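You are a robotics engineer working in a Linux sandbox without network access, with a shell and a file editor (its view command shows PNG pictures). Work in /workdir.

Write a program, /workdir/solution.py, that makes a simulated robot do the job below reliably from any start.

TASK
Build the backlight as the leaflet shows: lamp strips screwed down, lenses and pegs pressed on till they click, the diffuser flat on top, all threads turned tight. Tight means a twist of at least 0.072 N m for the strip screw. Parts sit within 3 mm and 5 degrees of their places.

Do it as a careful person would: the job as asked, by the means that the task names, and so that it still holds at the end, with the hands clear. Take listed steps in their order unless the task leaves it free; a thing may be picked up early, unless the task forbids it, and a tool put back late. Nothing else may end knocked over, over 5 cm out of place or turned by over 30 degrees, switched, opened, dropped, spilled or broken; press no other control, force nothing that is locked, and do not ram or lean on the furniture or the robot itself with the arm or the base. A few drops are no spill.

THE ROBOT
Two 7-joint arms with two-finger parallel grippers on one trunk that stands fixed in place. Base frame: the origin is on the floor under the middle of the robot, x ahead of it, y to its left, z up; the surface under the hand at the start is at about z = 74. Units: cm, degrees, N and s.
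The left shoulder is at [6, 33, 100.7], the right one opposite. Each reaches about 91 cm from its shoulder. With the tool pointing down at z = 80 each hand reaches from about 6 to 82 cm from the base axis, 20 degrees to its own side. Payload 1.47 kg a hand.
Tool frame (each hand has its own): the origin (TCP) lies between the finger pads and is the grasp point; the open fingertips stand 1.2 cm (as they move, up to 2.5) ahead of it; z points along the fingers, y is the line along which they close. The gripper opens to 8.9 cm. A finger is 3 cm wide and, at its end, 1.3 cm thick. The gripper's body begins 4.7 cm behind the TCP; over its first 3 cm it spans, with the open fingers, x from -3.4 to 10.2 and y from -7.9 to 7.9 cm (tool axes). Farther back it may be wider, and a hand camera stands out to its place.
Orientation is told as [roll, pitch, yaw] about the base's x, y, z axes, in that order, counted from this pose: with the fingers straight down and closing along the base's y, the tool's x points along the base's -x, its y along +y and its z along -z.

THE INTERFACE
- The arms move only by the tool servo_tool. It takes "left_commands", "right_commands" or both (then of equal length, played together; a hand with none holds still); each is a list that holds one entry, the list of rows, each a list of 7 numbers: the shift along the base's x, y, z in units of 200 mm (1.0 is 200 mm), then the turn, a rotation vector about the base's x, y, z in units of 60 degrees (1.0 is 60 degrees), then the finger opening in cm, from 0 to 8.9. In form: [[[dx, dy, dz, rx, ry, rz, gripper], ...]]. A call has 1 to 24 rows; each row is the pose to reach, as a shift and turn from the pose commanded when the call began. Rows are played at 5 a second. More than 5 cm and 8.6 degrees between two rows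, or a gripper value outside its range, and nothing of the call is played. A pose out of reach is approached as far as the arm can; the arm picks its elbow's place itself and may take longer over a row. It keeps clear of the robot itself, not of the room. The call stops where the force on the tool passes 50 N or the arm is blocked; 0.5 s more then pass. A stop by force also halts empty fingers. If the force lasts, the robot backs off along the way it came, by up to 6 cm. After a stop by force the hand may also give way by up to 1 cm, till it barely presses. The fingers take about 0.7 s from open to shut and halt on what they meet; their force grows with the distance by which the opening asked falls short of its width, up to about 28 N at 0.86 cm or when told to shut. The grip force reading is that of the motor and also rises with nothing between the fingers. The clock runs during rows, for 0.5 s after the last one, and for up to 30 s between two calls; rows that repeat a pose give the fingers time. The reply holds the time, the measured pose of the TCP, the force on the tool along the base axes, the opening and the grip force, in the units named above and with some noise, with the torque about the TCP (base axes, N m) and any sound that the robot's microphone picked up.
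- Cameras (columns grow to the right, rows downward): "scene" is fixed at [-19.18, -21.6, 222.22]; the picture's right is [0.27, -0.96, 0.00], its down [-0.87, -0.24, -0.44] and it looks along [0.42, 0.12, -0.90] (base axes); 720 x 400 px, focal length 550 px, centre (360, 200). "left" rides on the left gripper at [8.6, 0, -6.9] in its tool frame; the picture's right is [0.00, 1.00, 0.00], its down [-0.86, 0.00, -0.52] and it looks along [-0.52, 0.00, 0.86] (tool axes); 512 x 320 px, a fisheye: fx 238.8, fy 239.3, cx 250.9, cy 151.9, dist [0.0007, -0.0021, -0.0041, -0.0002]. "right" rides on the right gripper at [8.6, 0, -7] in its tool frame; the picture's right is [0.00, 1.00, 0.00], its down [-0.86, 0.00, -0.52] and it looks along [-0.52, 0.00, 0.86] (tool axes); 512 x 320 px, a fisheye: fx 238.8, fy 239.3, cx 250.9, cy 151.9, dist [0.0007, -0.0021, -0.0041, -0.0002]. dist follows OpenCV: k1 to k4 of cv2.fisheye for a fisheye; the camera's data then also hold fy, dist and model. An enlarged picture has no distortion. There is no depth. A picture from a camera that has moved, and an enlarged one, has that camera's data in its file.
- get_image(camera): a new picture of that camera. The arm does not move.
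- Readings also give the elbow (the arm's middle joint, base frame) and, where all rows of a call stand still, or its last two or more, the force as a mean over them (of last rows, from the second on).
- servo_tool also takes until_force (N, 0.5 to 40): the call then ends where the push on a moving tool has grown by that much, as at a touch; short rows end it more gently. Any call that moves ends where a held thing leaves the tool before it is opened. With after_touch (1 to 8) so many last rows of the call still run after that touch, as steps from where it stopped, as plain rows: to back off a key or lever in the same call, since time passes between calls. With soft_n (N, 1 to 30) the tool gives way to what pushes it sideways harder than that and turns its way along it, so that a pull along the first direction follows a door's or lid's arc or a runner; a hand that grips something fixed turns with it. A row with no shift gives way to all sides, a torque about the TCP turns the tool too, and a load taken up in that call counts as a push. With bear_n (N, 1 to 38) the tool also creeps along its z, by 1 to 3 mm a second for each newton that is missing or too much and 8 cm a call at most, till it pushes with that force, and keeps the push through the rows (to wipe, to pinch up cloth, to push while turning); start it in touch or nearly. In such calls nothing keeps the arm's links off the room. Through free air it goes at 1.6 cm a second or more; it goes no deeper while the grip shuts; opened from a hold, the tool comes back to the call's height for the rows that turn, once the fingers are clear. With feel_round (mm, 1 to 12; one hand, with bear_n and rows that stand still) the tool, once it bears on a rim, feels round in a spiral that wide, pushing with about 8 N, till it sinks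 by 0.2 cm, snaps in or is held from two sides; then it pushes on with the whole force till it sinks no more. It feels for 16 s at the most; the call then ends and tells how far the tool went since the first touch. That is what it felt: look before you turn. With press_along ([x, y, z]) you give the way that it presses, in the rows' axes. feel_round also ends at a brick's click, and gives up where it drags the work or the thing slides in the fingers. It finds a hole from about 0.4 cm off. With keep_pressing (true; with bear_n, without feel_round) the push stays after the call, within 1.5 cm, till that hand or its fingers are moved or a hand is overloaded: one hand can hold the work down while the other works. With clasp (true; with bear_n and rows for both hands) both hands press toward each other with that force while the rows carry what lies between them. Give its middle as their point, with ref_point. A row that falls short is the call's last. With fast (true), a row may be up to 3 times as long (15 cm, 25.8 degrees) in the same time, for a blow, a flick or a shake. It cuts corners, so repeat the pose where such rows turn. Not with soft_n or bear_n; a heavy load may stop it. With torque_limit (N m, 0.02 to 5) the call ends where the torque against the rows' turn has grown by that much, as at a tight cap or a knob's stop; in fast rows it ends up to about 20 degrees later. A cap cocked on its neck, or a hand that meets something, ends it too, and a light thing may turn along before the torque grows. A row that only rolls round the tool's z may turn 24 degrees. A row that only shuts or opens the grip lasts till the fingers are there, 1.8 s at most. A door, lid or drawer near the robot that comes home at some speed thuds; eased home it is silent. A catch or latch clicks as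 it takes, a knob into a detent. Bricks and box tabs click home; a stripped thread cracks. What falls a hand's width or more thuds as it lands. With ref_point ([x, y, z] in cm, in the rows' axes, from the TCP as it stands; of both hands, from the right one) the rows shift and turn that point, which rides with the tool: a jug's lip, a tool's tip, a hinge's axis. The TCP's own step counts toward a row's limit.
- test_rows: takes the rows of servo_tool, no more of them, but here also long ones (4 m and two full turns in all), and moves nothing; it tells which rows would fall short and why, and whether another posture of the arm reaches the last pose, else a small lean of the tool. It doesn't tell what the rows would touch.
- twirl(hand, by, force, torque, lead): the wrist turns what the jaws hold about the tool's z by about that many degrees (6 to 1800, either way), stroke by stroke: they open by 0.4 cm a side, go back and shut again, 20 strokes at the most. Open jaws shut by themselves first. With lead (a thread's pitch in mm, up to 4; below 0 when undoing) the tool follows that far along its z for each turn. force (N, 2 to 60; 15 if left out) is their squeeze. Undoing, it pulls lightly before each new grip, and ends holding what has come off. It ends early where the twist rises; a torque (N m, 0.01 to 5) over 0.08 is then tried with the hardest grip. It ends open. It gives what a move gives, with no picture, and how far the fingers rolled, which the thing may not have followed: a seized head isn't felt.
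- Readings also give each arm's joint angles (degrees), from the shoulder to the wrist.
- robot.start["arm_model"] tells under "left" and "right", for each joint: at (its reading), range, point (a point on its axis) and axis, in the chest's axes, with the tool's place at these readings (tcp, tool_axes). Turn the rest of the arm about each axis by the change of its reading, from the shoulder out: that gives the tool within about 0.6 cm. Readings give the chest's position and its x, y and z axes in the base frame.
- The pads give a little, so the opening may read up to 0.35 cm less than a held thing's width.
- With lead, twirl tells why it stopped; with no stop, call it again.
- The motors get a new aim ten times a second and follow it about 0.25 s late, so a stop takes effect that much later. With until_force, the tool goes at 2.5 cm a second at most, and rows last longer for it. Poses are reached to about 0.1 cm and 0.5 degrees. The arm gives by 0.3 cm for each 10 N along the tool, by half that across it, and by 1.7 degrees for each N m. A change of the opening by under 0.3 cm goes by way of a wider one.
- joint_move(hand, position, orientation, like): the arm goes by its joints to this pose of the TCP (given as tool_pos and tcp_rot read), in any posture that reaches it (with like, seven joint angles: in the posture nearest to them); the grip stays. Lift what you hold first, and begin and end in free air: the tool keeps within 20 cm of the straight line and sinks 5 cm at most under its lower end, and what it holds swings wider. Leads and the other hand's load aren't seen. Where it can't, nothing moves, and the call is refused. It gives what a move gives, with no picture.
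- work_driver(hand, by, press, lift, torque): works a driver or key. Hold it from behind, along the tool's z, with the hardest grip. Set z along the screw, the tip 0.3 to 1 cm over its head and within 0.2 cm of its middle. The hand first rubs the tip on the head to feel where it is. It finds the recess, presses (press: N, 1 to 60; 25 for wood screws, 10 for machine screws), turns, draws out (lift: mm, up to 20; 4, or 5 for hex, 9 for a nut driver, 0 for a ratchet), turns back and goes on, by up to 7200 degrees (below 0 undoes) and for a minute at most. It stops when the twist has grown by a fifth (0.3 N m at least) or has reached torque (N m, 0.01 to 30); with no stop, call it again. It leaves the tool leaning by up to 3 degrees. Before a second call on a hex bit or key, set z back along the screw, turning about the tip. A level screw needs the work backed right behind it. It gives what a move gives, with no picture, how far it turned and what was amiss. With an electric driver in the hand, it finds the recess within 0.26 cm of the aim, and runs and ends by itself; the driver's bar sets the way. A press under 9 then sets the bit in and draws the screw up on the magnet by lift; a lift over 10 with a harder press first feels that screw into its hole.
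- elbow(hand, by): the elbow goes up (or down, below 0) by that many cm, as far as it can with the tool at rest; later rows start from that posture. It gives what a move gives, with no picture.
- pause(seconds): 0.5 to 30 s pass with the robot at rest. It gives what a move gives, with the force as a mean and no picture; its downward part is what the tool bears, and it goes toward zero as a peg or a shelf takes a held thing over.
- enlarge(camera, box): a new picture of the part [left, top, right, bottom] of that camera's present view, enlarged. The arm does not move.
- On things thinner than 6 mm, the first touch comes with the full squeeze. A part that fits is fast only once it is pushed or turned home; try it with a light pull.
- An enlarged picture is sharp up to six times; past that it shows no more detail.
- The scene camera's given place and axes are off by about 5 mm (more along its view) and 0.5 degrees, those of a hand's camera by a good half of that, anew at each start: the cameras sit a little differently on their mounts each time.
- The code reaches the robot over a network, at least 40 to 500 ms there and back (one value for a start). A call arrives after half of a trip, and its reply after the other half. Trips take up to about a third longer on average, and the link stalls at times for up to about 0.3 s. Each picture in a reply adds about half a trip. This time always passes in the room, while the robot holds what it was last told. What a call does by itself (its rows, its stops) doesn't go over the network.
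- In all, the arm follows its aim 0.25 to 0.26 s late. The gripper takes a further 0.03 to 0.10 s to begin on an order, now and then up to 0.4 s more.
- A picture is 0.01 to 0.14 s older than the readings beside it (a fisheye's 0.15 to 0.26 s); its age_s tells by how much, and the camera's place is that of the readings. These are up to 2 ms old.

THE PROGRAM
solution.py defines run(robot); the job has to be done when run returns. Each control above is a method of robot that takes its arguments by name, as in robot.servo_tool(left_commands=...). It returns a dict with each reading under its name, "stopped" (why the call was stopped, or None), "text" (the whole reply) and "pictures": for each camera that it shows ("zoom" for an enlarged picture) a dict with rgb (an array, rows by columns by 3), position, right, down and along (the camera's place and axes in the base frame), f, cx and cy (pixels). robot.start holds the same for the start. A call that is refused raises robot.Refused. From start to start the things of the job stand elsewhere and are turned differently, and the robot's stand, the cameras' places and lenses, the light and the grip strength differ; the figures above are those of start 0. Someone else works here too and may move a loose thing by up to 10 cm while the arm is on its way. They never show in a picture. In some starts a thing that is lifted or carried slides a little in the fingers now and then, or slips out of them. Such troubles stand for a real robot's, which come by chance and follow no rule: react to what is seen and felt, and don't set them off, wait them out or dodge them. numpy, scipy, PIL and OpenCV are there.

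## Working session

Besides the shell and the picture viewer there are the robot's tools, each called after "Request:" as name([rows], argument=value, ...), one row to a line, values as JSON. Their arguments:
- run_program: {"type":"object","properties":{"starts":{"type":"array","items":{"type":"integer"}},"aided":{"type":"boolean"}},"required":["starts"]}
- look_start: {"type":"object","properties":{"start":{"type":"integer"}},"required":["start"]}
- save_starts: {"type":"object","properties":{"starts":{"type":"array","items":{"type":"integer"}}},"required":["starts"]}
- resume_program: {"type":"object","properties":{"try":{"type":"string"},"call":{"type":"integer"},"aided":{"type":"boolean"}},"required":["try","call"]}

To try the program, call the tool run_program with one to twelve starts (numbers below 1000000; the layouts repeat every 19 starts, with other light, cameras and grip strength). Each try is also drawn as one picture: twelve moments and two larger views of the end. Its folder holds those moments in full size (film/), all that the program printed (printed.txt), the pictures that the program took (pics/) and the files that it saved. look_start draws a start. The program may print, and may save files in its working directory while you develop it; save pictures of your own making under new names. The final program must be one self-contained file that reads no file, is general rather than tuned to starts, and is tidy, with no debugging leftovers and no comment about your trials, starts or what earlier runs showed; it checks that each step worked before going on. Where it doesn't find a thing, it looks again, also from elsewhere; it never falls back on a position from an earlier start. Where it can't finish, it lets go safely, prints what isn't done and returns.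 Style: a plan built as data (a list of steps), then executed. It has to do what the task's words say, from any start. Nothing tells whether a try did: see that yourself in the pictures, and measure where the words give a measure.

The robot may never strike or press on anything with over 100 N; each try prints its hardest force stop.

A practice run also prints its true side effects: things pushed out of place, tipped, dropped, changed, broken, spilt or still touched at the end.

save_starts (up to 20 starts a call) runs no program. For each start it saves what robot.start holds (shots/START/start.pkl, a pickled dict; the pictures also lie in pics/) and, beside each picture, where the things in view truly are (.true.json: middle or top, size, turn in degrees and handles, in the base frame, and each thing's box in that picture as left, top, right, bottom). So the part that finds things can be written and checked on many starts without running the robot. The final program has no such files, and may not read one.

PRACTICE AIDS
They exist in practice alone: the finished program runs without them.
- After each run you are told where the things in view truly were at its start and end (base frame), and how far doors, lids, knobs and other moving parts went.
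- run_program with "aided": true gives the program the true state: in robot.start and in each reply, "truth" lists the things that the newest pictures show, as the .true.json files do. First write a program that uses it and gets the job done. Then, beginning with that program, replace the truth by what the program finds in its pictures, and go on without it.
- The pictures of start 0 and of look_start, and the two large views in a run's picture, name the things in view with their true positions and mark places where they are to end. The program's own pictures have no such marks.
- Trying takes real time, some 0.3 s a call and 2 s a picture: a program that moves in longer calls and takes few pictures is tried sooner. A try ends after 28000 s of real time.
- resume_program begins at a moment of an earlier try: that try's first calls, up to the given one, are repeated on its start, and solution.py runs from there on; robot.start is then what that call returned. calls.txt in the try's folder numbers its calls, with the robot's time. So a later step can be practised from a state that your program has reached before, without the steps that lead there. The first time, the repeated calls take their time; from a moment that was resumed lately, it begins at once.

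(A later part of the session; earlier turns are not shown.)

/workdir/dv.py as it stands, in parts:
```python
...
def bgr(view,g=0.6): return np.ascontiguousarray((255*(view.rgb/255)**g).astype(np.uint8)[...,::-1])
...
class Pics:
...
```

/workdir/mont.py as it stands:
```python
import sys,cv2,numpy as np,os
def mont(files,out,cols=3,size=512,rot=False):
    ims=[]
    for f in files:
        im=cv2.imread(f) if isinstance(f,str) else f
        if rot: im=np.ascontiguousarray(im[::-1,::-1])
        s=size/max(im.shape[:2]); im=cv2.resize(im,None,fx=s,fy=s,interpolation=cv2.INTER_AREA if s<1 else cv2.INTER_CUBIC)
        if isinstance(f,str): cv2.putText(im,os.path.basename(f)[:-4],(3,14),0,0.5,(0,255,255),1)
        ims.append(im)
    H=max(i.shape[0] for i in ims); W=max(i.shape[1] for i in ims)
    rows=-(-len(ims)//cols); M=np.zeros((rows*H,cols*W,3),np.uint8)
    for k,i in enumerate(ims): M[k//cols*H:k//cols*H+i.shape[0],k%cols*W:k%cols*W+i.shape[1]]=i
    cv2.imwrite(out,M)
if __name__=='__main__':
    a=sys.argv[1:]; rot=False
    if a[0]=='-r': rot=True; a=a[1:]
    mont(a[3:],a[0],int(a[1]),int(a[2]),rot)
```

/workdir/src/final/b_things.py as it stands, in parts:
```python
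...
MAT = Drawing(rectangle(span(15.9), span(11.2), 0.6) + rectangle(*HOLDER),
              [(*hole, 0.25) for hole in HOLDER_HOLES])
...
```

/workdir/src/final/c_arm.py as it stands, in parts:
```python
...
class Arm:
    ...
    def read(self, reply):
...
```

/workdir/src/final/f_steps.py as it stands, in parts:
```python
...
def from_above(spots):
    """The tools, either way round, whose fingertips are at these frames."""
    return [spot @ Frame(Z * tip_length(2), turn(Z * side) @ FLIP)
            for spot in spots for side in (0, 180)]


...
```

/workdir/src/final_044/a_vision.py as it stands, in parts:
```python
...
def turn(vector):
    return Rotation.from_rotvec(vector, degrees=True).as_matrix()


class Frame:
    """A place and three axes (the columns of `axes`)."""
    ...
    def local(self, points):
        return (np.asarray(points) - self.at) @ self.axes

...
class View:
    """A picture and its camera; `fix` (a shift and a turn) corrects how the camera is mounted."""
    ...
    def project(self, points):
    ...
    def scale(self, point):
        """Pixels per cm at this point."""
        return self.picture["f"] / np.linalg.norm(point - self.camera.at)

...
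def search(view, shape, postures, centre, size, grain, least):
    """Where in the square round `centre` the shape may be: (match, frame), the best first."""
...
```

```bash
cd /workdir; cat src/final/a_vision.py src/final/b_things.py
```

```text
"""Builds the television backlight: strips, screws, lenses, pegs and diffuser.

Things are found by fitting their edges to the hand cameras' pictures. The job is a list of steps
(see make_plan); each step checks its own result and is tried again after a mishap.
Lengths are in cm, angles in degrees and forces in N.
"""
from contextlib import suppress
from dataclasses import dataclass, field
from functools import cache
from heapq import heapify, heappop, heappush
from itertools import product

import cv2
import numpy as np
from scipy.optimize import least_squares, minimize
from scipy.spatial.transform import Rotation

X, Y, Z = np.eye(3)


class Mishap(Exception):
    """A step did not go as it should."""


class Stuck(Mishap):
    """The thing in the fingers holds fast."""


def check(condition, trouble):
    if not condition:
        raise Mishap(trouble)


# ---------------------------------------------------------------- geometry

def unit(v):
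    return v / np.linalg.norm(v, axis=-1, keepdims=True)


def wrap(angle, near=0.0):
    """The same angle, within half a turn of `near`."""
    return near + (angle - near + 180) % 360 - 180


def heading(angle):
    angle = np.radians(angle)
    return np.stack([np.cos(angle), np.sin(angle), 0 * angle], axis=-1)


def bearing(v):
    return np.degrees(np.arctan2(v[1], v[0]))


def apart(a, b):
    """Distance as seen from above."""
    return np.linalg.norm(np.asarray(a)[..., :2] - np.asarray(b)[..., :2], axis=-1)


def turn(vector):
    return Rotation.from_rotvec(vector, degrees=True).as_matrix()


class Frame:
    """A place and three axes (the columns of `axes`)."""

    def __init__(self, at=(0, 0, 0), axes=np.eye(3)):
        self.at, self.axes = np.array(at, float), axes

    def __call__(self, points):
        return self.at + np.asarray(points) @ self.axes.T

    def __matmul__(self, other):
        return Frame(self(other.at), self.axes @ other.axes)

    def local(self, points):
        return (np.asarray(points) - self.at) @ self.axes

    def inverse(self):
        return Frame(self.local([0, 0, 0]), self.axes.T)

    def moved(self, shift=(0, 0, 0), rotation=(0, 0, 0)):
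        return Frame(self.at + shift, turn(rotation) @ self.axes)

    @property
    def yaw(self):
        return bearing(self.axes[:, 0])

    @property
    def tilt(self):
        return float(np.degrees(np.arccos(np.clip(self.axes[2, 2], -1, 1))))


# ---------------------------------------------------------------- shapes

OVER = Frame(axes=turn(X * 180))


class Shape:
    faces = [Frame()]  # the ways in which a large thing may lie

    def likeness(self, view, frame):
        return view.match(self, frame)


class Drawing(Shape):
    """Fixed edges: straight pieces, and level circles given as (x, y, z, radius)."""

    def __init__(self, lines=(), circles=(), pitch=0.5):
        points, tangents = [], []
        for a, b in np.array(lines, float):
            count = int(np.ceil(np.linalg.norm(b - a) / pitch))
            points += list(a + np.outer((np.arange(count) + 0.5) / count, b - a))
            tangents += [unit(b - a)] * count
        for *centre, radius in circles:
            points += [centre + radius * heading(a) for a in range(0, 360, 15)]
            tangents += [heading(a + 90) for a in range(0, 360, 15)]
        self.points, self.tangents = np.array(points), np.array(tangents)

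    def edges(self, eye):
        return self.points, self.tangents


class Turned(Shape):
    """A body of revolution about z, given by its profile of (radius, height) from the bottom up."""

    def __init__(self, profile):
        self.r, self.h = np.array(profile, float).T

    def edges(self, eye, count=48):
        """Points and tangents of the rims and outlines that show from `eye`."""
        r, h, dr, dh = self.r, self.h, np.diff(self.r), np.diff(self.h)
        toward, distance = bearing(eye), apart(eye, [0, 0])
        angles = np.arange(count) * 360 / count
        spokes = heading(toward + angles)
        limit = dh * r[:-1] + dr * (eye[2] - h[:-1])
        facing = np.outer(dh * distance, np.cos(np.radians(angles))) > limit[:, None]
        bends = abs(np.diff(np.degrees(np.arctan2(dh, dr))))
        points, tangents = [], []
        for i in range(1, len(r) - 1):
            smooth = 1 < bends[i - 1] < 40  # such a rim shows only as an outline
            shown = facing[i - 1] ^ facing[i] if smooth else facing[i - 1] | facing[i]
            shown &= np.arange(count) % round(r.max() / r[i]) == 0
            points += list(spokes[shown] * r[i] + Z * h[i])
            tangents += list(np.cross(Z, spokes[shown]))
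        for i in np.flatnonzero(abs(limit) < abs(dh * distance)):
            graze = np.degrees(np.arccos(limit[i] / (dh[i] * distance)))
            foreshortened = np.hypot(dr[i], dh[i]) * distance / np.linalg.norm(eye)
            pieces = round(foreshortened * count / (2 * np.pi * r.max()))
            for spoke in heading(toward + graze), heading(toward - graze):
                for share in (np.arange(pieces) + 0.5) / max(pieces, 1):
                    points.append(spoke * (r[i] + share * dr[i]) + Z * (h[i] + share * dh[i]))
                    tangents.append(unit(spoke * dr[i] + Z * dh[i]))
        points, tangents = np.array(points), np.array(tangents)
        rays = points + unit(eye - points) * np.linspace(0.03, 3, 60)[:, None, None]
        body = np.interp(rays[..., 2], h + np.arange(len(h)) * 1e-6, r, 0, 0)
        clear = (apart(rays, [0, 0]) > body - 0.02).all(axis=0) & (abs(tangents @ unit(eye)) < 0.9)
        return points[clear], tangents[clear]


class Rod(Turned):
    """A body of revolution about x."""

    SPINDLE = Frame(axes=turn(Y * 90))

    def edges(self, eye):
        return tuple(map(self.SPINDLE, super().edges(self.SPINDLE.local(eye))))


class Block:
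    """A solid that reaches up to `top`, over these ranges of its frame's x and y."""

    def __init__(self, frame, x, y, top):
        self.top = frame @ Frame([np.mean(x), np.mean(y), top])
        self.half = np.array([np.ptp(x), np.ptp(y)]) / 2

    def is_under(self, point):
        return (abs(self.top.local(point)[:2]) < self.half).all()

    def gap(self, points):
        """How far these points are from it; below zero within it."""
        x, y, z = np.moveaxis(self.top.local(points), -1, 0)
        beyond = np.array([abs(x) - self.half[0], abs(y) - self.half[1], z])
        return np.linalg.norm(beyond.clip(0), axis=0) + beyond.max(axis=0).clip(None, 0)


def walls(frame, x, y, thickness, top):
    sides = [((end, end + step), y) for end, step in zip(x, (thickness, -thickness))]
    sides += [(x, (end, end + step)) for end, step in zip(y, (thickness, -thickness))]
    return [Block(frame, *side, top) for side in sides]


def chain(corners, z):
    return [((*a, z), (*b, z)) for a, b in zip(corners, corners[1:])]


def rectangle(x, y, z):
    return chain([(x[0], y[0]), (x[1], y[0]), (x[1], y[1]), (x[0], y[1]), (x[0], y[0])], z)


def span(half):
    return -half, half


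# ---------------------------------------------------------------- pictures

def sample(image, pixels):
    flat = np.reshape(pixels, (-1, pixels.shape[-2], 2)).astype(np.float32)
    values = cv2.remap(image, flat[..., 0], flat[..., 1], cv2.INTER_LINEAR)
    return values.reshape(*pixels.shape[:-1], -1)


class View:
    """A picture and its camera; `fix` (a shift and a turn) corrects how the camera is mounted."""

    FAINT = 0.03  # an edge with this contrast counts half

    def __init__(self, picture, fix=np.zeros(6)):
        self.picture, self.rgb, self.tensors = picture, picture["rgb"], {}
        axes = np.c_[picture["right"], picture["down"], picture["along"]]
        self.camera = Frame(picture["position"], axes) @ Frame(fix[:3], turn(fix[3:]))

    def project(self, points):
        p, seen = self.picture, self.camera.local(points)
        if p.get("model") == "fisheye":
            off_axis = apart(seen, [0, 0]) + 1e-9
            angle = np.arctan2(off_axis, seen[..., 2])
            scale = angle * np.polyval([*p["dist"][::-1], 1], angle ** 2) / off_axis
            return seen[..., :2] * scale[..., None] * [p["f"], p["fy"]] + [p["cx"], p["cy"]]
        return seen[..., :2] / np.maximum(seen[..., 2:], 0.1) * p["f"] + [p["cx"], p["cy"]]

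    def cast(self, pixels, z):
        """The points at height z that these pixels of an undistorted picture show."""
        p = self.picture
        flat = (np.asarray(pixels, float) - [p["cx"], p["cy"]]) / p["f"]
        rays = np.concatenate([flat, np.ones_like(flat[..., :1])], axis=-1) @ self.camera.axes.T
        return self.camera.at + rays * (z - self.camera.at[2]) / rays[..., 2:]

    def scale(self, point):
        """Pixels per cm at this point."""
        return self.picture["f"] / np.linalg.norm(point - self.camera.at)

    def shows(self, points, margin=0):
        pixels, size = self.project(points), np.array(self.rgb.shape[1::-1])
        return ((pixels > margin) & (pixels < size - 1 - margin)).all(axis=-1)

    def colour(self, points):
        """The logarithms of red and of blue to green, and of green itself, at these points."""
        red, green, blue = np.log(np.median(sample(self.rgb, self.project(points)), axis=0) + 10)
        return np.array([red - green, blue - green, green])

    def from_above(self, centre, size, grain):
        """The square round `centre` as a camera at the same place would see it, looking down."""
        eye, count = self.camera.at, int(size / grain)
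        cx, cy = (count - 1) / 2 + (eye - centre)[:2] * [1, -1] / grain
        flat = View(dict(rgb=None, position=eye, right=X, down=-Y, along=-Z,
                         f=(eye[2] - centre[2]) / grain, cx=cx, cy=cy))
        ground = flat.cast(np.mgrid[:count, :count].T, centre[2])
        blur = max(0.3, 0.4 * grain * self.scale(centre))
        flat.rgb = sample(cv2.GaussianBlur(self.rgb, (0, 0), blur), self.project(ground))
        return flat

    def tensor(self, blur):
        """For each pixel: the edge's doubled direction (two numbers) and its squared contrast."""
        if blur not in self.tensors:
            shade = cv2.GaussianBlur(np.log(self.rgb.astype(np.float32) + 20), (0, 0), blur)
            gx, gy = (cv2.Sobel(shade, -1, *d) * (0.31 * blur) for d in ((1, 0), (0, 1)))
            parts = gx * gx - gy * gy, 2 * gx * gy, gx * gx + gy * gy
            self.tensors[blur] = np.dstack([part.mean(axis=2) for part in parts]).astype("f")
        return self.tensors[blur]

    def trace(self, points, tangents):
        """Where these edges lie in the picture, and the doubled directions of their normals."""
        pixels = self.project(points)
        dx, dy = unit(self.project(points + 0.01 * tangents) - pixels).T
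        return pixels, np.c_[dy * dy - dx * dx, -2 * dx * dy]

    def contrast(self, points, tangents, blur):
        """How strong an edge the picture has along each of these edges."""
        pixels, normals = self.trace(points, tangents)
        found = sample(self.tensor(blur), pixels)
        return np.sqrt(np.abs(found[:, 2] + (found[:, :2] * normals).sum(axis=1)) / 2)

    def match(self, shape, frame):
        """From 0 (chance) to 1: how well the picture's edges run along those of the shape."""
        points, tangents = shape.edges(frame.local(self.camera.at))
        shown = self.shows(frame(points))
        if shown.mean() < 0.3:
            return 0.0
        pixels, normals = self.trace(frame(points[shown]), tangents[shown] @ frame.axes.T)
        found = sample(self.tensor(1.5), pixels)
        return np.mean((found[:, :2] * normals).sum(axis=1) / (found[:, 2] + self.FAINT ** 2))


def search(view, shape, postures, centre, size, grain, least):
    """Where in the square round `centre` the shape may be: (match, frame), the best first."""
    outlines = [shape.edges(Frame(centre, axes).local(view.camera.at)) for axes in postures]
    reach = int(max(np.linalg.norm(points, axis=1).max() for points, _ in outlines) / grain) + 4
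    flat = view.from_above(centre, size + 2 * reach * grain, grain)
    tensor = flat.tensor(1.0)
    directions = tensor[..., :2] / (tensor[..., 2:] + np.float32(View.FAINT ** 2))
    maps = []
    for axes, (points, tangents) in zip(postures, outlines):
        pixels, normals = flat.trace(centre + points @ axes.T, tangents @ axes.T)
        columns, rows = np.rint(pixels - flat.project(centre) + reach).astype(int).T
        stencil = np.zeros((2 * reach + 1, 2 * reach + 1, 2), np.float32)
        np.add.at(stencil, (rows.clip(0, 2 * reach), columns.clip(0, 2 * reach)), normals)
        maps.append(cv2.matchTemplate(directions, stencil / len(points), cv2.TM_CCORR))
    best, which = np.max(maps, axis=0), np.argmax(maps, axis=0)
    peaks = np.argwhere((best >= cv2.dilate(best, np.ones((7, 7)))) & (best > least))
    found = [(best[row, column],
              Frame(flat.cast([column + reach, row + reach], centre[2]),
                    postures[which[row, column]])) for row, column in peaks]
    return sorted(found, key=lambda item: -item[0])


def refine(views, shape, frame, shifts=(X, Y), turns=(), blurs=(4.0, 2.0, 1.2)):
    """Moves the frame along `shifts` and about `turns` till the shape's edges fit the views."""
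    for blur in blurs:
        outlines = [shape.edges(frame.local(view.camera.at)) for view in views]
        step = blur / min(view.scale(frame.at) for view in views)
        lever = np.radians(np.linalg.norm(outlines[0][0], axis=1).max())
        basis = step * np.array([[*s, 0, 0, 0] for s in shifts]
                                + [[0, 0, 0, *(t / lever)] for t in turns])

        def misfit(amounts):
            trial = frame.moved(*np.split(amounts @ basis, 2))
            edges = [view.contrast(trial(points), tangents @ trial.axes.T, blur)
                     for view, (points, tangents) in zip(views, outlines)]
            return 1e-3 * amounts @ amounts - np.mean([np.log(e + 0.03).mean() for e in edges])

        simplex = np.vstack([np.zeros(len(basis)), 0.7 * np.eye(len(basis))])
        options = dict(initial_simplex=simplex, xatol=0.04, fatol=1.0)
        best = minimize(misfit, simplex[0], method="Nelder-Mead", options=options).x
        frame = frame.moved(*np.split(best @ basis, 2))
    return frame

# ---------------------------------------------------------------- the things of the job

# The pan's frame lies on the middle of its floor; x runs toward the strips' connectors.
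PAN_HALF, PAN_WALL = (18.05, 11.3), 1.3
PAN_FLOOR = 0.88  # above the table
PAN_RIM, PAN_GUIDES = 2.32, 3.2  # above the floor
LANES = (4.5, -4.5)
LEDS = (-10.0, -3.6, 3.6, 10.0)
PINS, PIN_TOP = (-13.2, 12.0), 0.5
PEG_HOLES = (-12.5, -4.5, 4.5, 12.5)
PAN_HOLES = [(0, y, 0) for y in LANES] + [(x, 0, 0) for x in PEG_HOLES]
STRIP_WIDTH, STRIP_TOP, LED_TOP = 1.8, 0.2, 0.46
STRIP_SPANS = span(14.5), span(STRIP_WIDTH / 2)
CONNECTOR, CONNECTOR_WIDTH = Frame([13.75, 0, 0.15]), 1.5  # where fingertips take it
DIFFUSER_HALF, DIFFUSER_THICKNESS = (17.45, 10.7), 0.2


def rim_piece(x, y):
    """The top of the pan's wall at one corner, up to the notches in the sides next to it."""
    outer, inner = PAN_HALF, np.subtract(PAN_HALF, PAN_WALL)
    corners = [(2.5, inner[1]), inner, (inner[0], 2.5), (outer[0], 2.5), outer, (2.5, outer[1])]
    return chain(np.multiply(corners + corners[:1] * (y < 0), [x, y]).tolist(), PAN_RIM)


PAN = Drawing([line for x in (1, -1) for y in (1, -1) for line in rim_piece(x, y)])
HOLE = Drawing(circles=[(0, 0, 0, 0.25)])
MIDDLE_HOLES = Drawing(circles=[(x, 0, 0, 0.25) for x in PEG_HOLES[1:3]])
LED = Drawing(circles=[(0, 0, 0, 0.36)])


class Strip(Shape):
    """It is green; on its face are pale lamps, and a pale connector at the end toward x."""

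    faces = [Frame(), OVER]
    outline, holes = rectangle(*STRIP_SPANS, 0), [(x, 0, 0, 0.25) for x in (0, *PINS)]
    back = Drawing(outline, holes)
    face = Drawing(outline, holes + [(x, 0, LED_TOP - STRIP_TOP, 0.36) for x in LEDS])

    def edges(self, eye):
        return (self.face if eye[2] > 0 else self.back).edges(eye)

    def likeness(self, view, frame):
        middle = frame(np.outer(np.linspace(-14, 14, 140), X))
        red, green, blue = np.log(sample(view.rgb, view.project(middle)) + 10.0).T
        pale, usual = red - green, np.median(red - green)
        if is_upright(frame):
            wrong = 0.4 * np.clip(np.median(pale[:5]) - np.median(pale[-5:]), 0, 0.4)
        else:
            wrong = 5 * max(0, np.mean(pale > usual + 0.25) - 0.05)
        not_green = max(0, usual + 0.15) + max(0, np.median(blue - green))
        return view.match(self, frame) - wrong - 2 * not_green


class Plate(Drawing):
    """It is blank, unlike the pan, which has much the same outline."""

    def likeness(self, view, frame):
        inside = frame(np.mgrid[-15:15:40j, -9:9:40j, :1].reshape(3, -1).T)
        busy = sample(view.tensor(1.5), view.project(inside))[:, 2] > (2 * View.FAINT) ** 2
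        return view.match(self, frame) - 3 * busy.mean()


# The frames of a strip and of the diffuser lie on the middles of their upper faces.
STRIP = Strip()
DIFFUSER = Plate(rectangle(*map(span, DIFFUSER_HALF), 0))


class Screwdriver(Rod):
    """Its frame lies in its handle; x runs toward its tip. The handle's ends are orange."""

    def likeness(self, view, frame):
        ends = [frame(X * end + 0.5 * heading(np.arange(0, 360, 30))) for end in (2.3, -5.9)]
        redness = min(view.colour(end)[0] for end in ends)
        return view.match(self, frame) - 3 * max(0, 0.25 - redness)


DRIVER_WIDTH, DRIVER_TIP = 3.2, Frame(X * 13.7)
DRIVER = Screwdriver([(0, -6.9), (0.9, -6.8), (1.45, -6.2), (1.65, -5.3), (1.6, -1.5), (1.3, 1),
                      (1.35, 3), (1, 3.6), (0.29, 3.6), (0.29, 12.6), (0.08, 13.7), (0, 13.7)])


def bit_outline(roll):
    """The screwdriver's shaft and its crossed blades, from the tip, as the hand's camera sees them."""
    shaft = [(0.29 * side - 1.15 * Z, 0.29 * side - 3.5 * Z) for side in (Y, -Y)]
    collar = chain(0.29 * heading(np.linspace(-60, 60, 5))[:, :2], -1.15)
    corners = [0.1 * X + 0.29 * heading(roll)[0] * side for side in (Y, -Y)]
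    flanks = [(corner, corner - 1.1 * Z) for corner in corners]
    faces = [(heading(roll + blade), heading(roll + blade + side))
             for blade in (-90, 0, 90) for side in (-90, 90)]
    ends = [(0.06 * out + 0.05 * face, 0.27 * out + 0.03 * face)
            for out, face in faces if min(out[0], face[0]) > -0.3]
    return Drawing(shaft + flanks + 3 * (collar + ends), pitch=0.15)


BITS = [bit_outline(roll) for roll in range(-45, 45, 15)]

# The strips come on a mat with a rim, two rails and a holder; a tray of cables lies beyond it.
# The mat's frame lies on the table under its middle; x runs away from the robot.
MAT_SPANS, TRAY_SPANS = (span(16), span(11.35)), ((19.8, 45), (-20.2, 11.9))
RAILS = [((x - 0.45, x + 0.45), (4.4, 10.65), 1.6) for x in span(7.07)]
HOLDER = (2.45, 13.8), (-4.5, 2.55), 1.4
HOLDER_HOLES = [(x, y, 1.4) for x in (4, 8, 12.5) for y in (-3, 1)]
CRADLE = Frame([-3.6, -8.25, 1.8])  # where the screwdriver lies
DRIVER_ROOM = [((-10.3, 0.2), (-9.4, -7.6), 2.9), ((-9.5, -0.4), (-10.1, -6.9), 3.6),
               ((-9.6, -2.4), (-10.6, -6.4), 1.3), ((0, 10.4), (-8.9, -8.1), 2.4)]
CABLES = (21.8, 45), (-19.5, 11), 1.0
TABLE_SPANS = (-20.3, 50), (-130, 15.5)
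MAT = Drawing(rectangle(span(15.9), span(11.2), 0.6) + rectangle(*HOLDER),
              [(*hole, 0.25) for hole in HOLDER_HOLES])


def mat_surfaces(mat):
    """What parts may lie on, on the mat and near it."""
    return [Block(mat, *block) for block in (HOLDER, *RAILS)] + [
        block for spans in (MAT_SPANS, TRAY_SPANS)
        for block in (Block(mat, *spans, 0.4), *walls(mat, *spans, 0.5, 0.8))]


def mat_clutter(mat, point):
    """The screwdriver, the cables, and the leaflet's slope, as near to the point as it may be."""
    leaflet = mat @ Frame(X * max(19, mat.local(point)[0] + 2.5), turn(Y * -55))
    blocks = [Block(mat, *block) for block in (*DRIVER_ROOM, CABLES)]
    return [*blocks, Block(leaflet, (0, 40), (-75, -21.5), 0)]


def spun(first, last, step):
    return [turn(Z * angle) for angle in np.arange(first, last, step)]


UPRIGHT, INVERTED = [np.eye(3)], [OVER.axes]
LEANING = [axes @ turn(Y * 20) for axes in spun(0, 360, 45)]


class Part(Turned):
    """A sort of small part. Its frame lies on its axis, in the middle of its widest piece."""

    def __init__(self, name, profile, tint, brightness, bite, mark, mark_z, seat_z, tilts,
                 plainness=0.0):
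        r, h = np.array(profile).T
        body = h[r == r.max()]
        super().__init__(np.c_[r, h - body.mean()])
        self.name, self.radius, self.foot = name, r.max(), body.mean()
        self.half_body, self.foot_width = np.ptp(body) / 2, 2 * r[h < 0.3].max()
        self.tint, self.brightness = tint, brightness  # log of red and of blue to green; green
        self.bite = bite  # how far the fingertips reach past the frame
        self.mark, self.mark_z = mark, mark_z  # what shows where it goes, and how high in the pan
        self.seat_z = seat_z + self.foot  # the height of its frame in the pan when it is home
        self.rest = tilts[0]  # how it lies on flat ground; with the other tilts it is propped up
        self.lying, self.propped = (
            [axes @ turn(Y * tilt) for tilt in some for axes in spun(0, 360, 20)]
            for some in (tilts[:1], tilts[1:]))
        self.plainness = plainness  # how easily other things pass for it when it lies

    def depth(self, frame):
        """How far its lowest point lies under its frame."""
        tilt = np.radians(frame.tilt)
        return (self.r * np.sin(tilt) - self.h * np.cos(tilt)).max()

    def block(self, frame):
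        """The room that it takes."""
        length = np.ptp(self.h) if not is_standing(frame) else 0
        half = span(max(self.radius, 0.7 * length))
        return Block(Frame(frame.at), half, half, self.depth(frame @ OVER))

    def likeness(self, view, frame):
        """The match of the edges, less what is wrong with the colour or with the surroundings."""
        spots = self.radius * np.linspace(0.3, 0.85, 36)[:, None] * heading(np.arange(36) * 50)
        colour, (low, high) = view.colour(frame(spots)), np.log(np.add(self.brightness, 10))
        wrong = apart(colour, self.tint) + max(0, low - colour[2], colour[2] - high)
        likeness = view.match(self, frame) - 3 * max(0, wrong - 0.13)
        if is_standing(frame):
            return likeness
        aside = 2 * self.radius * unit(np.cross(Z, frame.axes[:, 2]))
        goes_on = max(view.match(self, frame.moved(step)) for step in (aside, -aside))  # like a rail
        return likeness - max(0, goes_on - 0.15) - self.plainness


LENS = Part("lens", [(0, 0), (0.4, 0), (0.88, 0), (0.88, 0.68), (0.745, 0.86), (0, 0.86)],
            tint=(-0.09, 0.0), brightness=(70, 255), bite=0.08,
            mark=LED, mark_z=LED_TOP, seat_z=STRIP_TOP, tilts=(90, 55), plainness=0.1)
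PEG = Part("peg", [(0, 0), (0.13, 0), (0.2, 0.08), (0.2, 0.6), (0.65, 0.6), (0.65, 1.5),
                   (0.28, 1.5), (0.07, 2.8), (0, 2.8)],
           tint=(0.11, -0.39), brightness=(50, 255), bite=0.25,
           mark=HOLE, mark_z=0, seat_z=-0.6, tilts=(90, 68, 113))
SCREW = Part("screw", [(0, 0), (0.15, 0), (0.2, 0.04), (0.235, 0.12), (0.235, 0.65), (0.44, 0.65),
                       (0.44, 1.0), (0.41, 1.06), (0.35, 1.1), (0.28, 1.1), (0, 1.1)],
             tint=(-0.02, 0.02), brightness=(0, 75), bite=0.22,
             mark=HOLE, mark_z=STRIP_TOP, seat_z=STRIP_TOP - 0.65, tilts=(69, 95))


def is_upright(frame):
    return frame.tilt < 40


def is_standing(frame):
    """Upright or upside down."""
    return abs(frame.tilt - 90) > 50
```

```bash
cd /workdir; ls runs | grep 045; R=runs/045_start103; wc -l $R/out.txt; grep -n "MISHAP\|RECOVER\|^==\|STOP.*force\|unwind" $R/out.txt | cut -c1-220 | tail -50; cat lg.sh dv.py
```

```text
045_start103
045_start104
045_start105
045_start106
045_start107
045_start108
045_start109
045_start113
045_start95
045_start97
045_start98
045_start99
1042 runs/045_start103/out.txt
1:== find the pan and set the cameras right ()
10:== lay a lamp strip on its pins (4.5,)
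59:== lay a lamp strip on its pins (-4.5,)
87:== start a screw by hand (4.5,)
131:== start a screw by hand (-4.5,)
155:== spin a screw down (4.5,)
191:== spin a screw down (-4.5,)
228:== turn a screw tight (4.5,)
260:== turn a screw tight (-4.5,)
274:== put the screwdriver back ()
286:== press a lens on ((-10.0, 4.5),)
309:== press a lens on ((-10.0, -4.5),)
329:== press a lens on ((-3.6, 4.5),)
349:== press a lens on ((-3.6, -4.5),)
369:== press a lens on ((3.6, 4.5),)
391:== press a lens on ((3.6, -4.5),)
413:== press a lens on ((10.0, 4.5),)
433:== press a lens on ((10.0, -4.5),)
514:!! MISHAP press a lens on the fingers could not get round it 
518:== press a lens on ((10.0, -4.5),)
578:!! MISHAP press a lens on the fingers could not get round it 
582:== press a lens on ((10.0, -4.5),)
590:   unwind left [-80.2, -37.0, 108.9, 96.8, 17.4, 66.1, 71.3] [46.2, 17.3, -2.0, 96.8, -20.3, 66.6, 96.4] [50.77, -1.21, 96.63, 0.2, -19.2, 43.6] [0.02, 0.04, 0.01, -0.2, 0.1, 0.3] None
593:   unwind right [-61.7, -27.8, 80.7, 123.0, 12.7, 54.3, 59.0] [-3.3, -2.7, 30.0, 122.4, -20.0, 56.1, 83.6] [50.77, -16.82, 96.68, -0.1, -18.8, -46.0] [0.05, 0.0, -0.07, -0.1, 0.1, -0.1] None
668:!! MISHAP press a lens on the fingers could not get round it 
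675:== press a lens on ((10.0, -4.5),)
720:!! MISHAP press a lens on the fingers could not get round it 
728:== press a lens on ((10.0, -4.5),)
731:   unwind right [-53.8, -14.2, 109.5, 122.8, -3.7, 61.4, 118.8] [48.2, 5.4, 10.7, 122.2, -18.6, 63.9, 130.6] [33.18, 0.84, 89.75, -0.3, -18.8, -61.5] [0.02, -0.07, -0.05, -0.1, 0.3, -0.2] None
782:   > l {} [64.04, 19.27, 77.32, 0.0, -30.0, -164.4] F [0.9, 0.4, 2.3] w 2.69 STOP stops so far: 1, the hardest at 50 N stopped in row 11 (left hand): the force on the tool passed its limit at 50 N (the readings are f
783:!! MISHAP press a lens on stopped in row 11 (left hand): the force on the tool passed its limit at 50 N (the readings are from after the stop); the commanded pose is now the measured one 
788:== press a lens on ((10.0, -4.5),)
834:!! MISHAP press a lens on the fingers could not get round it 
839:== press a lens on ((10.0, -4.5),)
901:!! MISHAP press a lens on the fingers could not get round it 
905:== press a lens on ((10.0, -4.5),)
998:!! MISHAP press a lens on none could be taken upright 
1005:== press a lens on ((10.0, -4.5),)
1013:   > r {} [62.82, -59.29, 85.8, 0.5, 1.7, -170.2] F [-0.1, 1.7, 5.0] w 3.13 STOP stops so far: 2, the hardest at 64 N stopped in row 18 (right hand): the force on the tool passed its limit at 64 N (the readings are 
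1014:!! MISHAP press a lens on stopped in row 18 (right hand): the force on the tool passed its limit at 64 N (the readings are from after the stop); the commanded pose is now the measured one 
1023:== press a lens on ((10.0, -4.5),)
1034:   > r {} [62.84, -60.81, 85.81, 0.7, 2.5, -170.4] F [0.0, 0.9, 5.2] w 3.11 STOP stops so far: 3, the hardest at 64 N stopped in row 22 (right hand): the force on the tool passed its limit at 62 N (the readings are 
1035:!! MISHAP press a lens on stopped in row 22 (right hand): the force on the tool passed its limit at 62 N (the readings are from after the stop); the commanded pose is now the measured one 
#!/bin/bash
# lg.sh RUN from to
sed -n "${2:-1},${3:-9999}p" /workdir/runs/$1/out.txt | sed -e 's/, /,/g' -e "s/'until_force'/uf/; s/'torque_limit'/tq/; s/'bear_n'/bn/; s/^   //; s/\.0\b//g" | cut -c1-${W:-190}
import sys,pickle,glob,time,os; sys.path.insert(0,'/workdir')
for _f in sorted(glob.glob('/workdir/src/final/[a-f]_*.py')): exec(compile(open(_f).read(),_f,'exec'))
from mont import mont
def log(*a): pass
def note(*a): pass
def bgr(view,g=0.6): return np.ascontiguousarray((255*(view.rgb/255)**g).astype(np.uint8)[...,::-1])
def draw(view,shape,frame,im=None,col=(0,0,255),g=0.6):
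    im=bgr(view,g) if im is None else im
    P,_=shape.edges(frame.local(view.camera.at))
    for u,v in view.project(frame(P)):
        if abs(u)<2000 and abs(v)<2000: cv2.circle(im,(int(u*16),int(v*16)),18,col,-1,cv2.LINE_AA,4)
    return im
def loadall(f):
    out=[]
    if not os.path.exists(f): return out
    with open(f,'rb') as h:
        while True:
            try: out.append(pickle.load(h))
            except Exception: return out
def rundir(run): return glob.glob(f'/workdir/runs/{run}')[0] if '_' in run else run
class Pics:
    def __init__(s,run): s.d={p['id']:p for p in loadall(rundir(run)+'/pics.pkl')}; s.fits=loadall(rundir(run)+'/fits.pkl')
    def __getitem__(s,i):
        p=dict(s.d[i]); p['rgb']=cv2.imdecode(p['rgb'],1); return View(p,p['fix'] if np.ndim(p['fix']) else np.zeros(6))
def shape_of(n): return Drawing(circles=[(*h,.25) for h in PAN_HOLES]) if n=='PAN_MARKS' else globals()[n.upper()]
```

View /workdir/runs/045_start103/film.png

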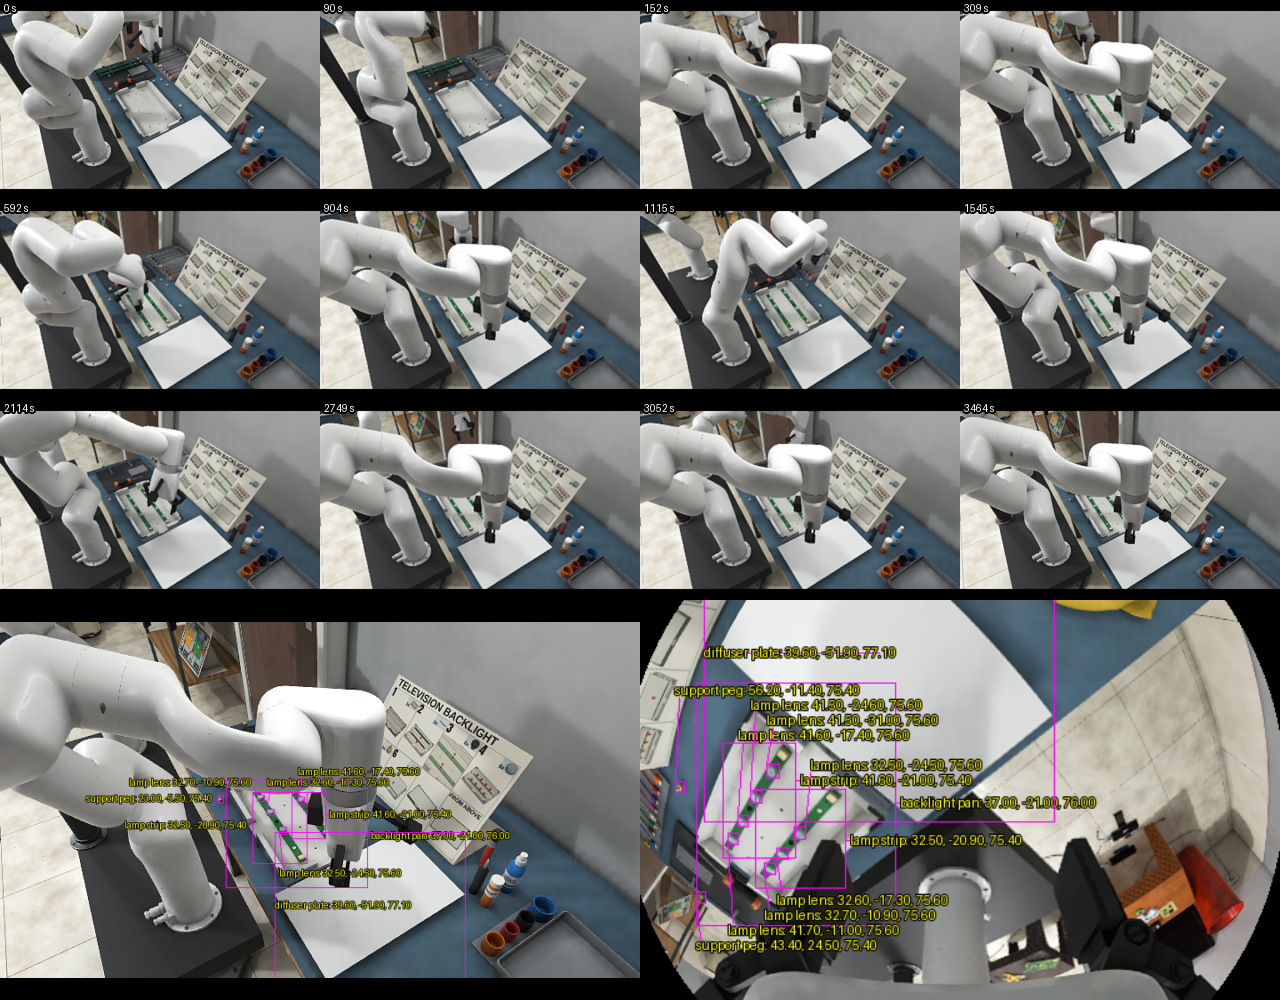

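```bash
cd /workdir; W=150 ./lg.sh 045_start103 1 10; W=150 ./lg.sh 045_start103 87 112;  W=150 ./lg.sh 045_start103 433 475
```

```text
== find the pan and set the cameras right ()
locate PAN [3] [0.66] [37.58,-21.8,74.88] y-90 t0
sight PAN_MARKS [4] [0.67] [37.54,-20.28,74.88] y-89.8 t0 d [-0.03,1.52,0]
> l {uf: 3} [37.44,-20.16,77.33,0,0.1,-59.6] F [-0.4,1,-0.6] w 0.01 STOP
floor 74.9
calibrated left 21 [0.05,-0.27,-0.6,0.41,-0.27,0.06,-0.26,-0.69,-0.22] [0,0.01,0.03]
calibrated right 21 [0.05,-0,-0.21,-0.2,-0.07,0.53,-0.04,-0.09,0] [0,0.03,0.05]
locate MAT [15] [0.94] [39.78,11.53,74.02] y0.1 t0
-- done; call 34 t 78.6 rt 99
== lay a lamp strip on its pins (4.5,)
== start a screw by hand (4.5,)
scan peg [34] [0.82] [23.02,-5.49,75.07] y0 t0
scan lens [35] [0.98] [26.51,3.23,74.76] y0 t0
scan lens [37] [0.97] [40.93,8.82,74.76] y0 t0
scan lens [38] [0.97] [30.35,15.3,74.76] y0 t0
scan screw [39] [0.94] [24.63,24.37,74.85] y0 t0
scan peg [41] [0.87] [43.44,24.53,75.07] y0 t0
scan lens [42] [0.98] [57.69,17.23,74.36] y0 t0
scan screw [43] [0.92] [51.81,24.48,74.85] y0 t0
scan peg [44] [0.87] [60.27,7.62,75.47] y0 t0
scan lens [46] [0.98] [56.34,-4.52,74.36] y0 t0
scan peg [46] [0.89] [56.17,-11.36,75.07] y0 t0
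scan lens [47] [0.96] [51.71,-3.38,74.36] y0 t0
scan lens [50] [0.98] [53.54,-28.78,74.36] y0 t0
scan peg [53] [0.5] [71.67,-18.39,75.07] y0 t0
  seen screw 0.94(25,24) 0.92(52,24)
 true []
  seen lens 0.98(58,17) 0.98(56,-5) 0.98(27,3) 0.98(54,-29) 0.97(41,9) 0.97(30,15) 0.96(52,-3)
 true []
  seen peg 0.89(56,-11) 0.87(43,25) 0.87(60,8) 0.82(23,-5) 0.50(72,-18)
 true []
identify screw [66] [0.96] [51.73,24.5,74.85] y0 t0
grasp left fit yaw 90 lean 0 at [-0.6,0,2.28] play 0.8 cost 0.23 crowd 0 refused 0
sight screw [67] [0.83] [51.79,24.49,74.85] y0 t0 d [0.05,-0.01,0]
   fits [(0,0.85),(1,0.84),(180,0.57)]
hover screw [66,67] [0.93,0.76] [51.76,24.49,74.85] y0 t0 d [0.02,-0.01,0]
== press a lens on ((10,-4.5),)
scan peg [115] [0.81] [22.96,-5.6,75.07] y0 t0
scan peg [121] [0.82] [43.4,24.47,75.07] y0 t0
scan peg [130] [0.84] [60.24,7.65,75.47] y0 t0
scan peg [134] [0.9] [56.14,-11.4,75.07] y0 t0
scan lens [140] [0.57] [26.29,-37.3,78.1] y-179.4 t90
elbow right [-50.1,31.1,64.3,93.3,-41.7,88.8,140.2] [-19,18.1,22,95,-23.4,79.7,128.4]
  seen screw 
 true []
  seen lens 0.52L(26,-37)
 true []
  seen peg 0.90(56,-11) 0.84(60,8) 0.82(43,24) 0.81(23,-6)
 true []
identify lens [147] [0.63] [25.7,-36.71,78.1] y179.2 t90
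grasp right move yaw -135.77 lean -46 at [-1.08,-0.02,2.18] play 0.8 cost 9.07 crowd 4.68 refused 0
sight lens [148] [0.07] [26.47,-36.75,78.1] y179.2 t90 d [0.78,-0.03,0]
identify lens [149] [0.34] [25.65,-36.76,78.1] y179.3 t90
scan peg [151] [0.84] [22.94,-5.53,75.07] y0 t0
scan peg [157] [0.96] [43.42,24.52,75.07] y0 t0
scan peg [158] [0.72] [60.21,7.69,75.47] y0 t0
scan lens [161] [0.6] [61.87,18.03,75.3] y179.1 t90
scan peg [163] [0.89] [56.13,-11.38,75.07] y0 t0
  seen screw 
 true []
  seen lens 0.55L(62,18)
 true []
  seen peg 0.96(43,25) 0.89(56,-11) 0.84(23,-6) 0.72(60,8)
 true []
identify lens [182] [0.75] [61.88,17.83,75.3] y-179.1 t90
grasp left move yaw 0.88 lean 0 at [0,0,2.18] play 0.8 cost 5.92 crowd 4.37 refused 0
sight lens [183] [-1.98] [63.16,17.91,75.3] y-179.1 t90 d [1.28,0.08,0]
   fits [(90,0.51),(91,0.58),(90,0.5),(82,0.41)]
hover lens [182,183] [0.7,-2.08] [62.05,17.82,73.38] y4.7 t91 d [0.17,-0.01,-1.93]
> l {uf: 4} [62.17,17.81,77.12,0,0.2,1] F [0.5,-0.3,0.1] w 2.56 
settled 2 [-0,-0.03,-0.02,0.3,0.3,-0.12]
> l {uf: 3} [62.06,17.85,76.92,-0.3,-0.2,1] F [0.6,0.4,1] w 2.56 STOP
blocked [-0.01,0.04,1.48] 74.52
identify lens [184] [0.73] [61.91,17.81,75.3] y-179.4 t90
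grasp left hand over yaw 0.63 lean 0 at [-1.67,0,2.08] play 0.8 cost 6.77 crowd 6.53 refused 0
sight lens [185] [-1.44] [62.91,17.94,75.3] y-179.4 t90 d [0.99,0.12,0]
   fits [(90,0.62),(89,0.58),(90,0.55),(92,0.54)]
hover lens [184,185] [0.77,-1.5] [61.88,17.86,74.35] y-179 t90 d [-0.03,0.04,-0.95]
> l {uf: 4} [63.45,17.93,77.96,-0.1,0,0.6] F [0,-0.5,0.4] w 2.54 
```

```bash
cd /workdir; python3 - <<'E'
from dv import *
P=Pics('045_start103')
T=np.array([30.6,27.3,74.4])
ims=[]
for i in sorted(P.d):
    p=P.d[i]
    if p.get('model')=='fisheye': continue
    q=dict(p); q['rgb']=np.zeros((2,2,3))
    v=View(q); px=v.project(T)
    sh=cv2.imdecode(p['rgb'],1).shape if abs(px).max()<900 else None
    if sh and 0<px[0]<sh[1] and 0<px[1]<sh[0] and v.camera.local(T)[2]>0:
        v=P[i]; print(i,px.round(),round(v.scale(T),1),v.camera.at.round(1),sh)
        f=v.from_above(T,8,0.025); ims.append(bgr(f))
cv2.imwrite('tmp.png',np.hstack(ims[:4]))
E
```

```text
3 [424. 468.] 4.9 [ 42.  -14.1 111. ] (512, 512, 3)
15 [199. 366.] 6.8 [ 39.1  10.9 111.4] (512, 512, 3)
16 [168. 281.] 7.1 [ 40.3  18.6 111.2] (512, 512, 3)
17 [130. 342.] 11.7 [ 39.7  20.5 110.3] (512, 512, 3)
18 [104. 384.] 19.6 [48.7 20.7 88.7] (512, 512, 3)
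19 [132. 460.] 15.5 [61.8 20.4 89.2] (512, 512, 3)
27 [345. 275.] 7.1 [ 40.2  18.8 111.5] (512, 512, 3)
28 [409. 345.] 11.4 [ 39.6  17.  110.7] (512, 512, 3)
29 [ 35. 387.] 18.1 [48.8 17.4 88.8] (512, 512, 3)
39 [182. 405.] 22.4 [ 32.7  19.1 106.5] (512, 512, 3)
41 [426.  64.] 26.6 [ 32.7  19.1 106.5] (512, 512, 3)
78 [235. 415.] 6.3 [ 36.    3.1 111.3] (512, 512, 3)
85 [112.  84.] 6.2 [ 36.5   3.5 111.5] (512, 512, 3)
86 [24. 15.] 10.1 [ 36.2   3.8 110.5] (512, 512, 3)
120 [468. 459.] 23.9 [ 29.2  26.9 106.4] (512, 512, 3)
121 [138.  41.] 27.2 [ 29.2  26.9 106.4] (512, 512, 3)
122 [ 71. 430.] 22.5 [ 29.2  26.9 106.4] (512, 512, 3)
155 [163.  55.] 20.9 [ 36.3  11.  106.3] (512, 512, 3)
206 [180. 405.] 22.4 [ 32.7  18.8 106.4] (512, 512, 3)
208 [424.  64.] 26.6 [ 32.7  18.8 106.4] (512, 512, 3)
257 [465. 465.] 23.8 [ 29.2  27.1 106.2] (512, 512, 3)
258 [139.  44.] 27.2 [ 29.2  27.1 106.2] (512, 512, 3)
259 [ 72. 435.] 22.3 [ 29.2  27.1 106.2] (512, 512, 3)
406 [164.  58.] 20.9 [ 36.1  11.1 106.3] (512, 512, 3)
```

View /workdir/tmp.png

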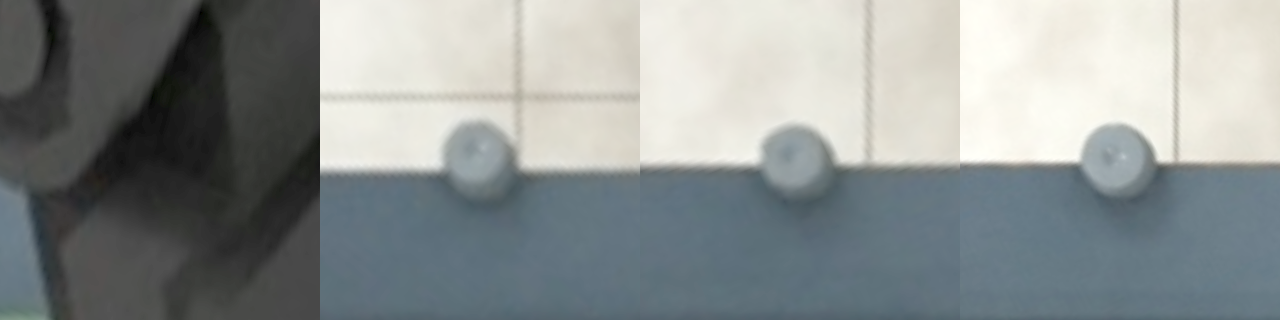

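```bash
cd /workdir; python3 - <<'E'
from dv import *
P=Pics('045_start103')
cv2.imwrite('tmp2.png',np.vstack([np.hstack([bgr(P[i]) for i in (39,120,121)]),np.hstack([bgr(P[i]) for i in (17,18,29)])]))
E
```

```text
(no output)
```

View /workdir/tmp2.png

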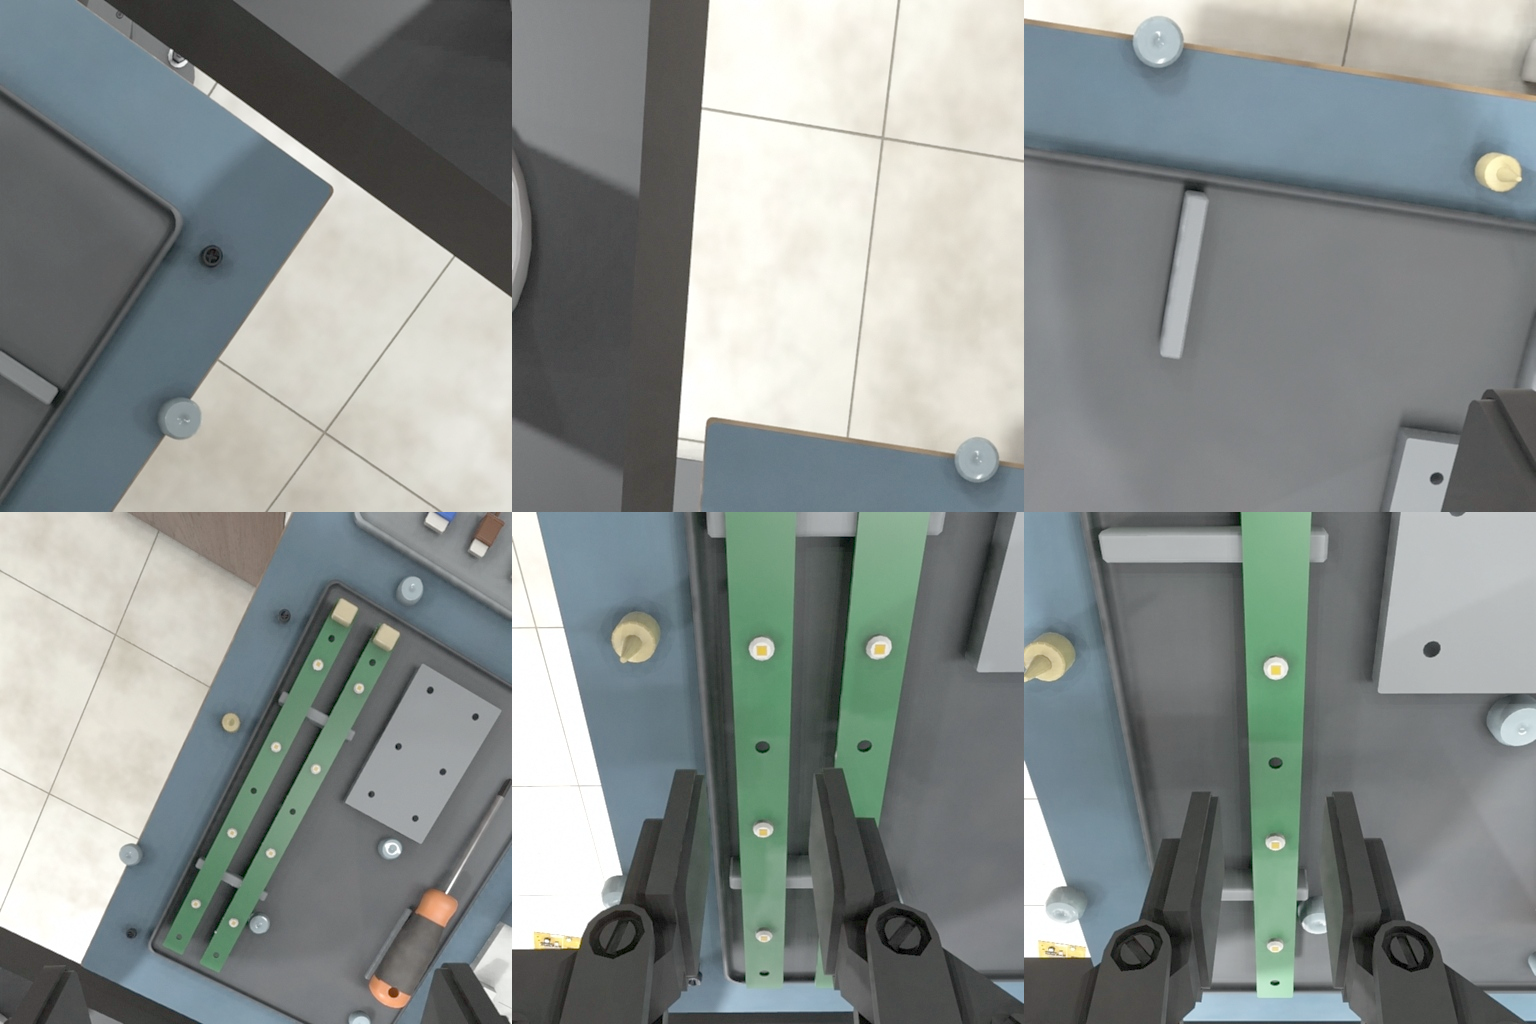

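```bash
cd /workdir; ls shots | head -30 | tr '\n' ' '; python3 - <<'E'
import re,glob,numpy as np
from dv import *
seen={}
for f in sorted(glob.glob('runs/04[0-5]_start*/out.txt')):
    t=open(f).read(); s=int(re.search(r'start(\d+)',f)[1])
    m=re.search(r'locate MAT \[\d+\] \[[\d.]+\] (\[.*?\]) y(\S+)',t)
    if not m: continue
    mat=Frame(eval(m[1]),turn(Z*float(m[2])))
    first=t.split('  seen screw')[0]
    pts=[eval(b) for a,b in re.findall(r'scan \w+ \[\d+\] \[([\d.]+)\] (\[.*?\])',first) if float(a)>0.7]
    if len(pts)<10: continue
    L=mat.local(pts)
    seen[s%19]=(s,mat.at[:2].round(1),round(mat.yaw,1),len(pts),L[:,:2].min(0).round(1),L[:,:2].max(0).round(1))
for k in sorted(seen): print(k,*seen[k])
E
```

```text
0 1 10 11 12 13 14 15 16 17 18 2 3 4 5 6 7 8 9 0 95 [39.9 21.6] 0.0 14 [-17.4 -28.5] [18.6 12.9]
1 96 [44.8 26.5] 0.1 14 [-17.3 -26.2] [20.9 14.6]
2 97 [39.9 16.4] 0.4 12 [-18.1 -35.8] [17.7 14.5]
3 98 [44.8 21.6] 0.0 11 [-17.6 -28.2] [17.3 12.4]
4 99 [44.8 26.5] 0.2 13 [-17.  -23.1] [19.9 14.3]
5 100 [44.7 11.4] 0.1 14 [-17.6 -36.9] [22.3 13.6]
6 101 [49.9 16.6] 0.2 12 [-17.8 -44.3] [18.6 13.1]
7 102 [44.8 16.4] -0.1 12 [-17.7 -38.2] [16.1 14.3]
8 103 [39.8 11.5] 0.1 13 [-16.8 -40.3] [20.5 13. ]
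9 104 [49.7 16.7] 0.1 14 [-17.6 -31.3] [16.1 13.5]
10 105 [44.7  6.6] 0.0 12 [-17.4 -37.3] [20.1 14.7]
11 106 [44.8  6.4] 0.3 11 [-16.9 -24.7] [17.7 13.9]
12 107 [39.7 16.6] 0.1 13 [-17.7 -32.9] [20.7 14.1]
13 108 [44.8 11.6] -0.1 13 [-17.8 -32.9] [18.8 14.8]
14 109 [44.9 11.3] 0.0 13 [-12.6 -35.4] [14.9 14.9]
15 110 [44.7 26.5] 0.2 13 [-17.5 -33.8] [17.3 14.3]
16 111 [44.8 11.6] 0.0 14 [-17.6 -25.4] [20.9 13.4]
18 113 [44.9 26.5] 0.2 13 [-17.2 -30.8] [18.3 13.1]
```

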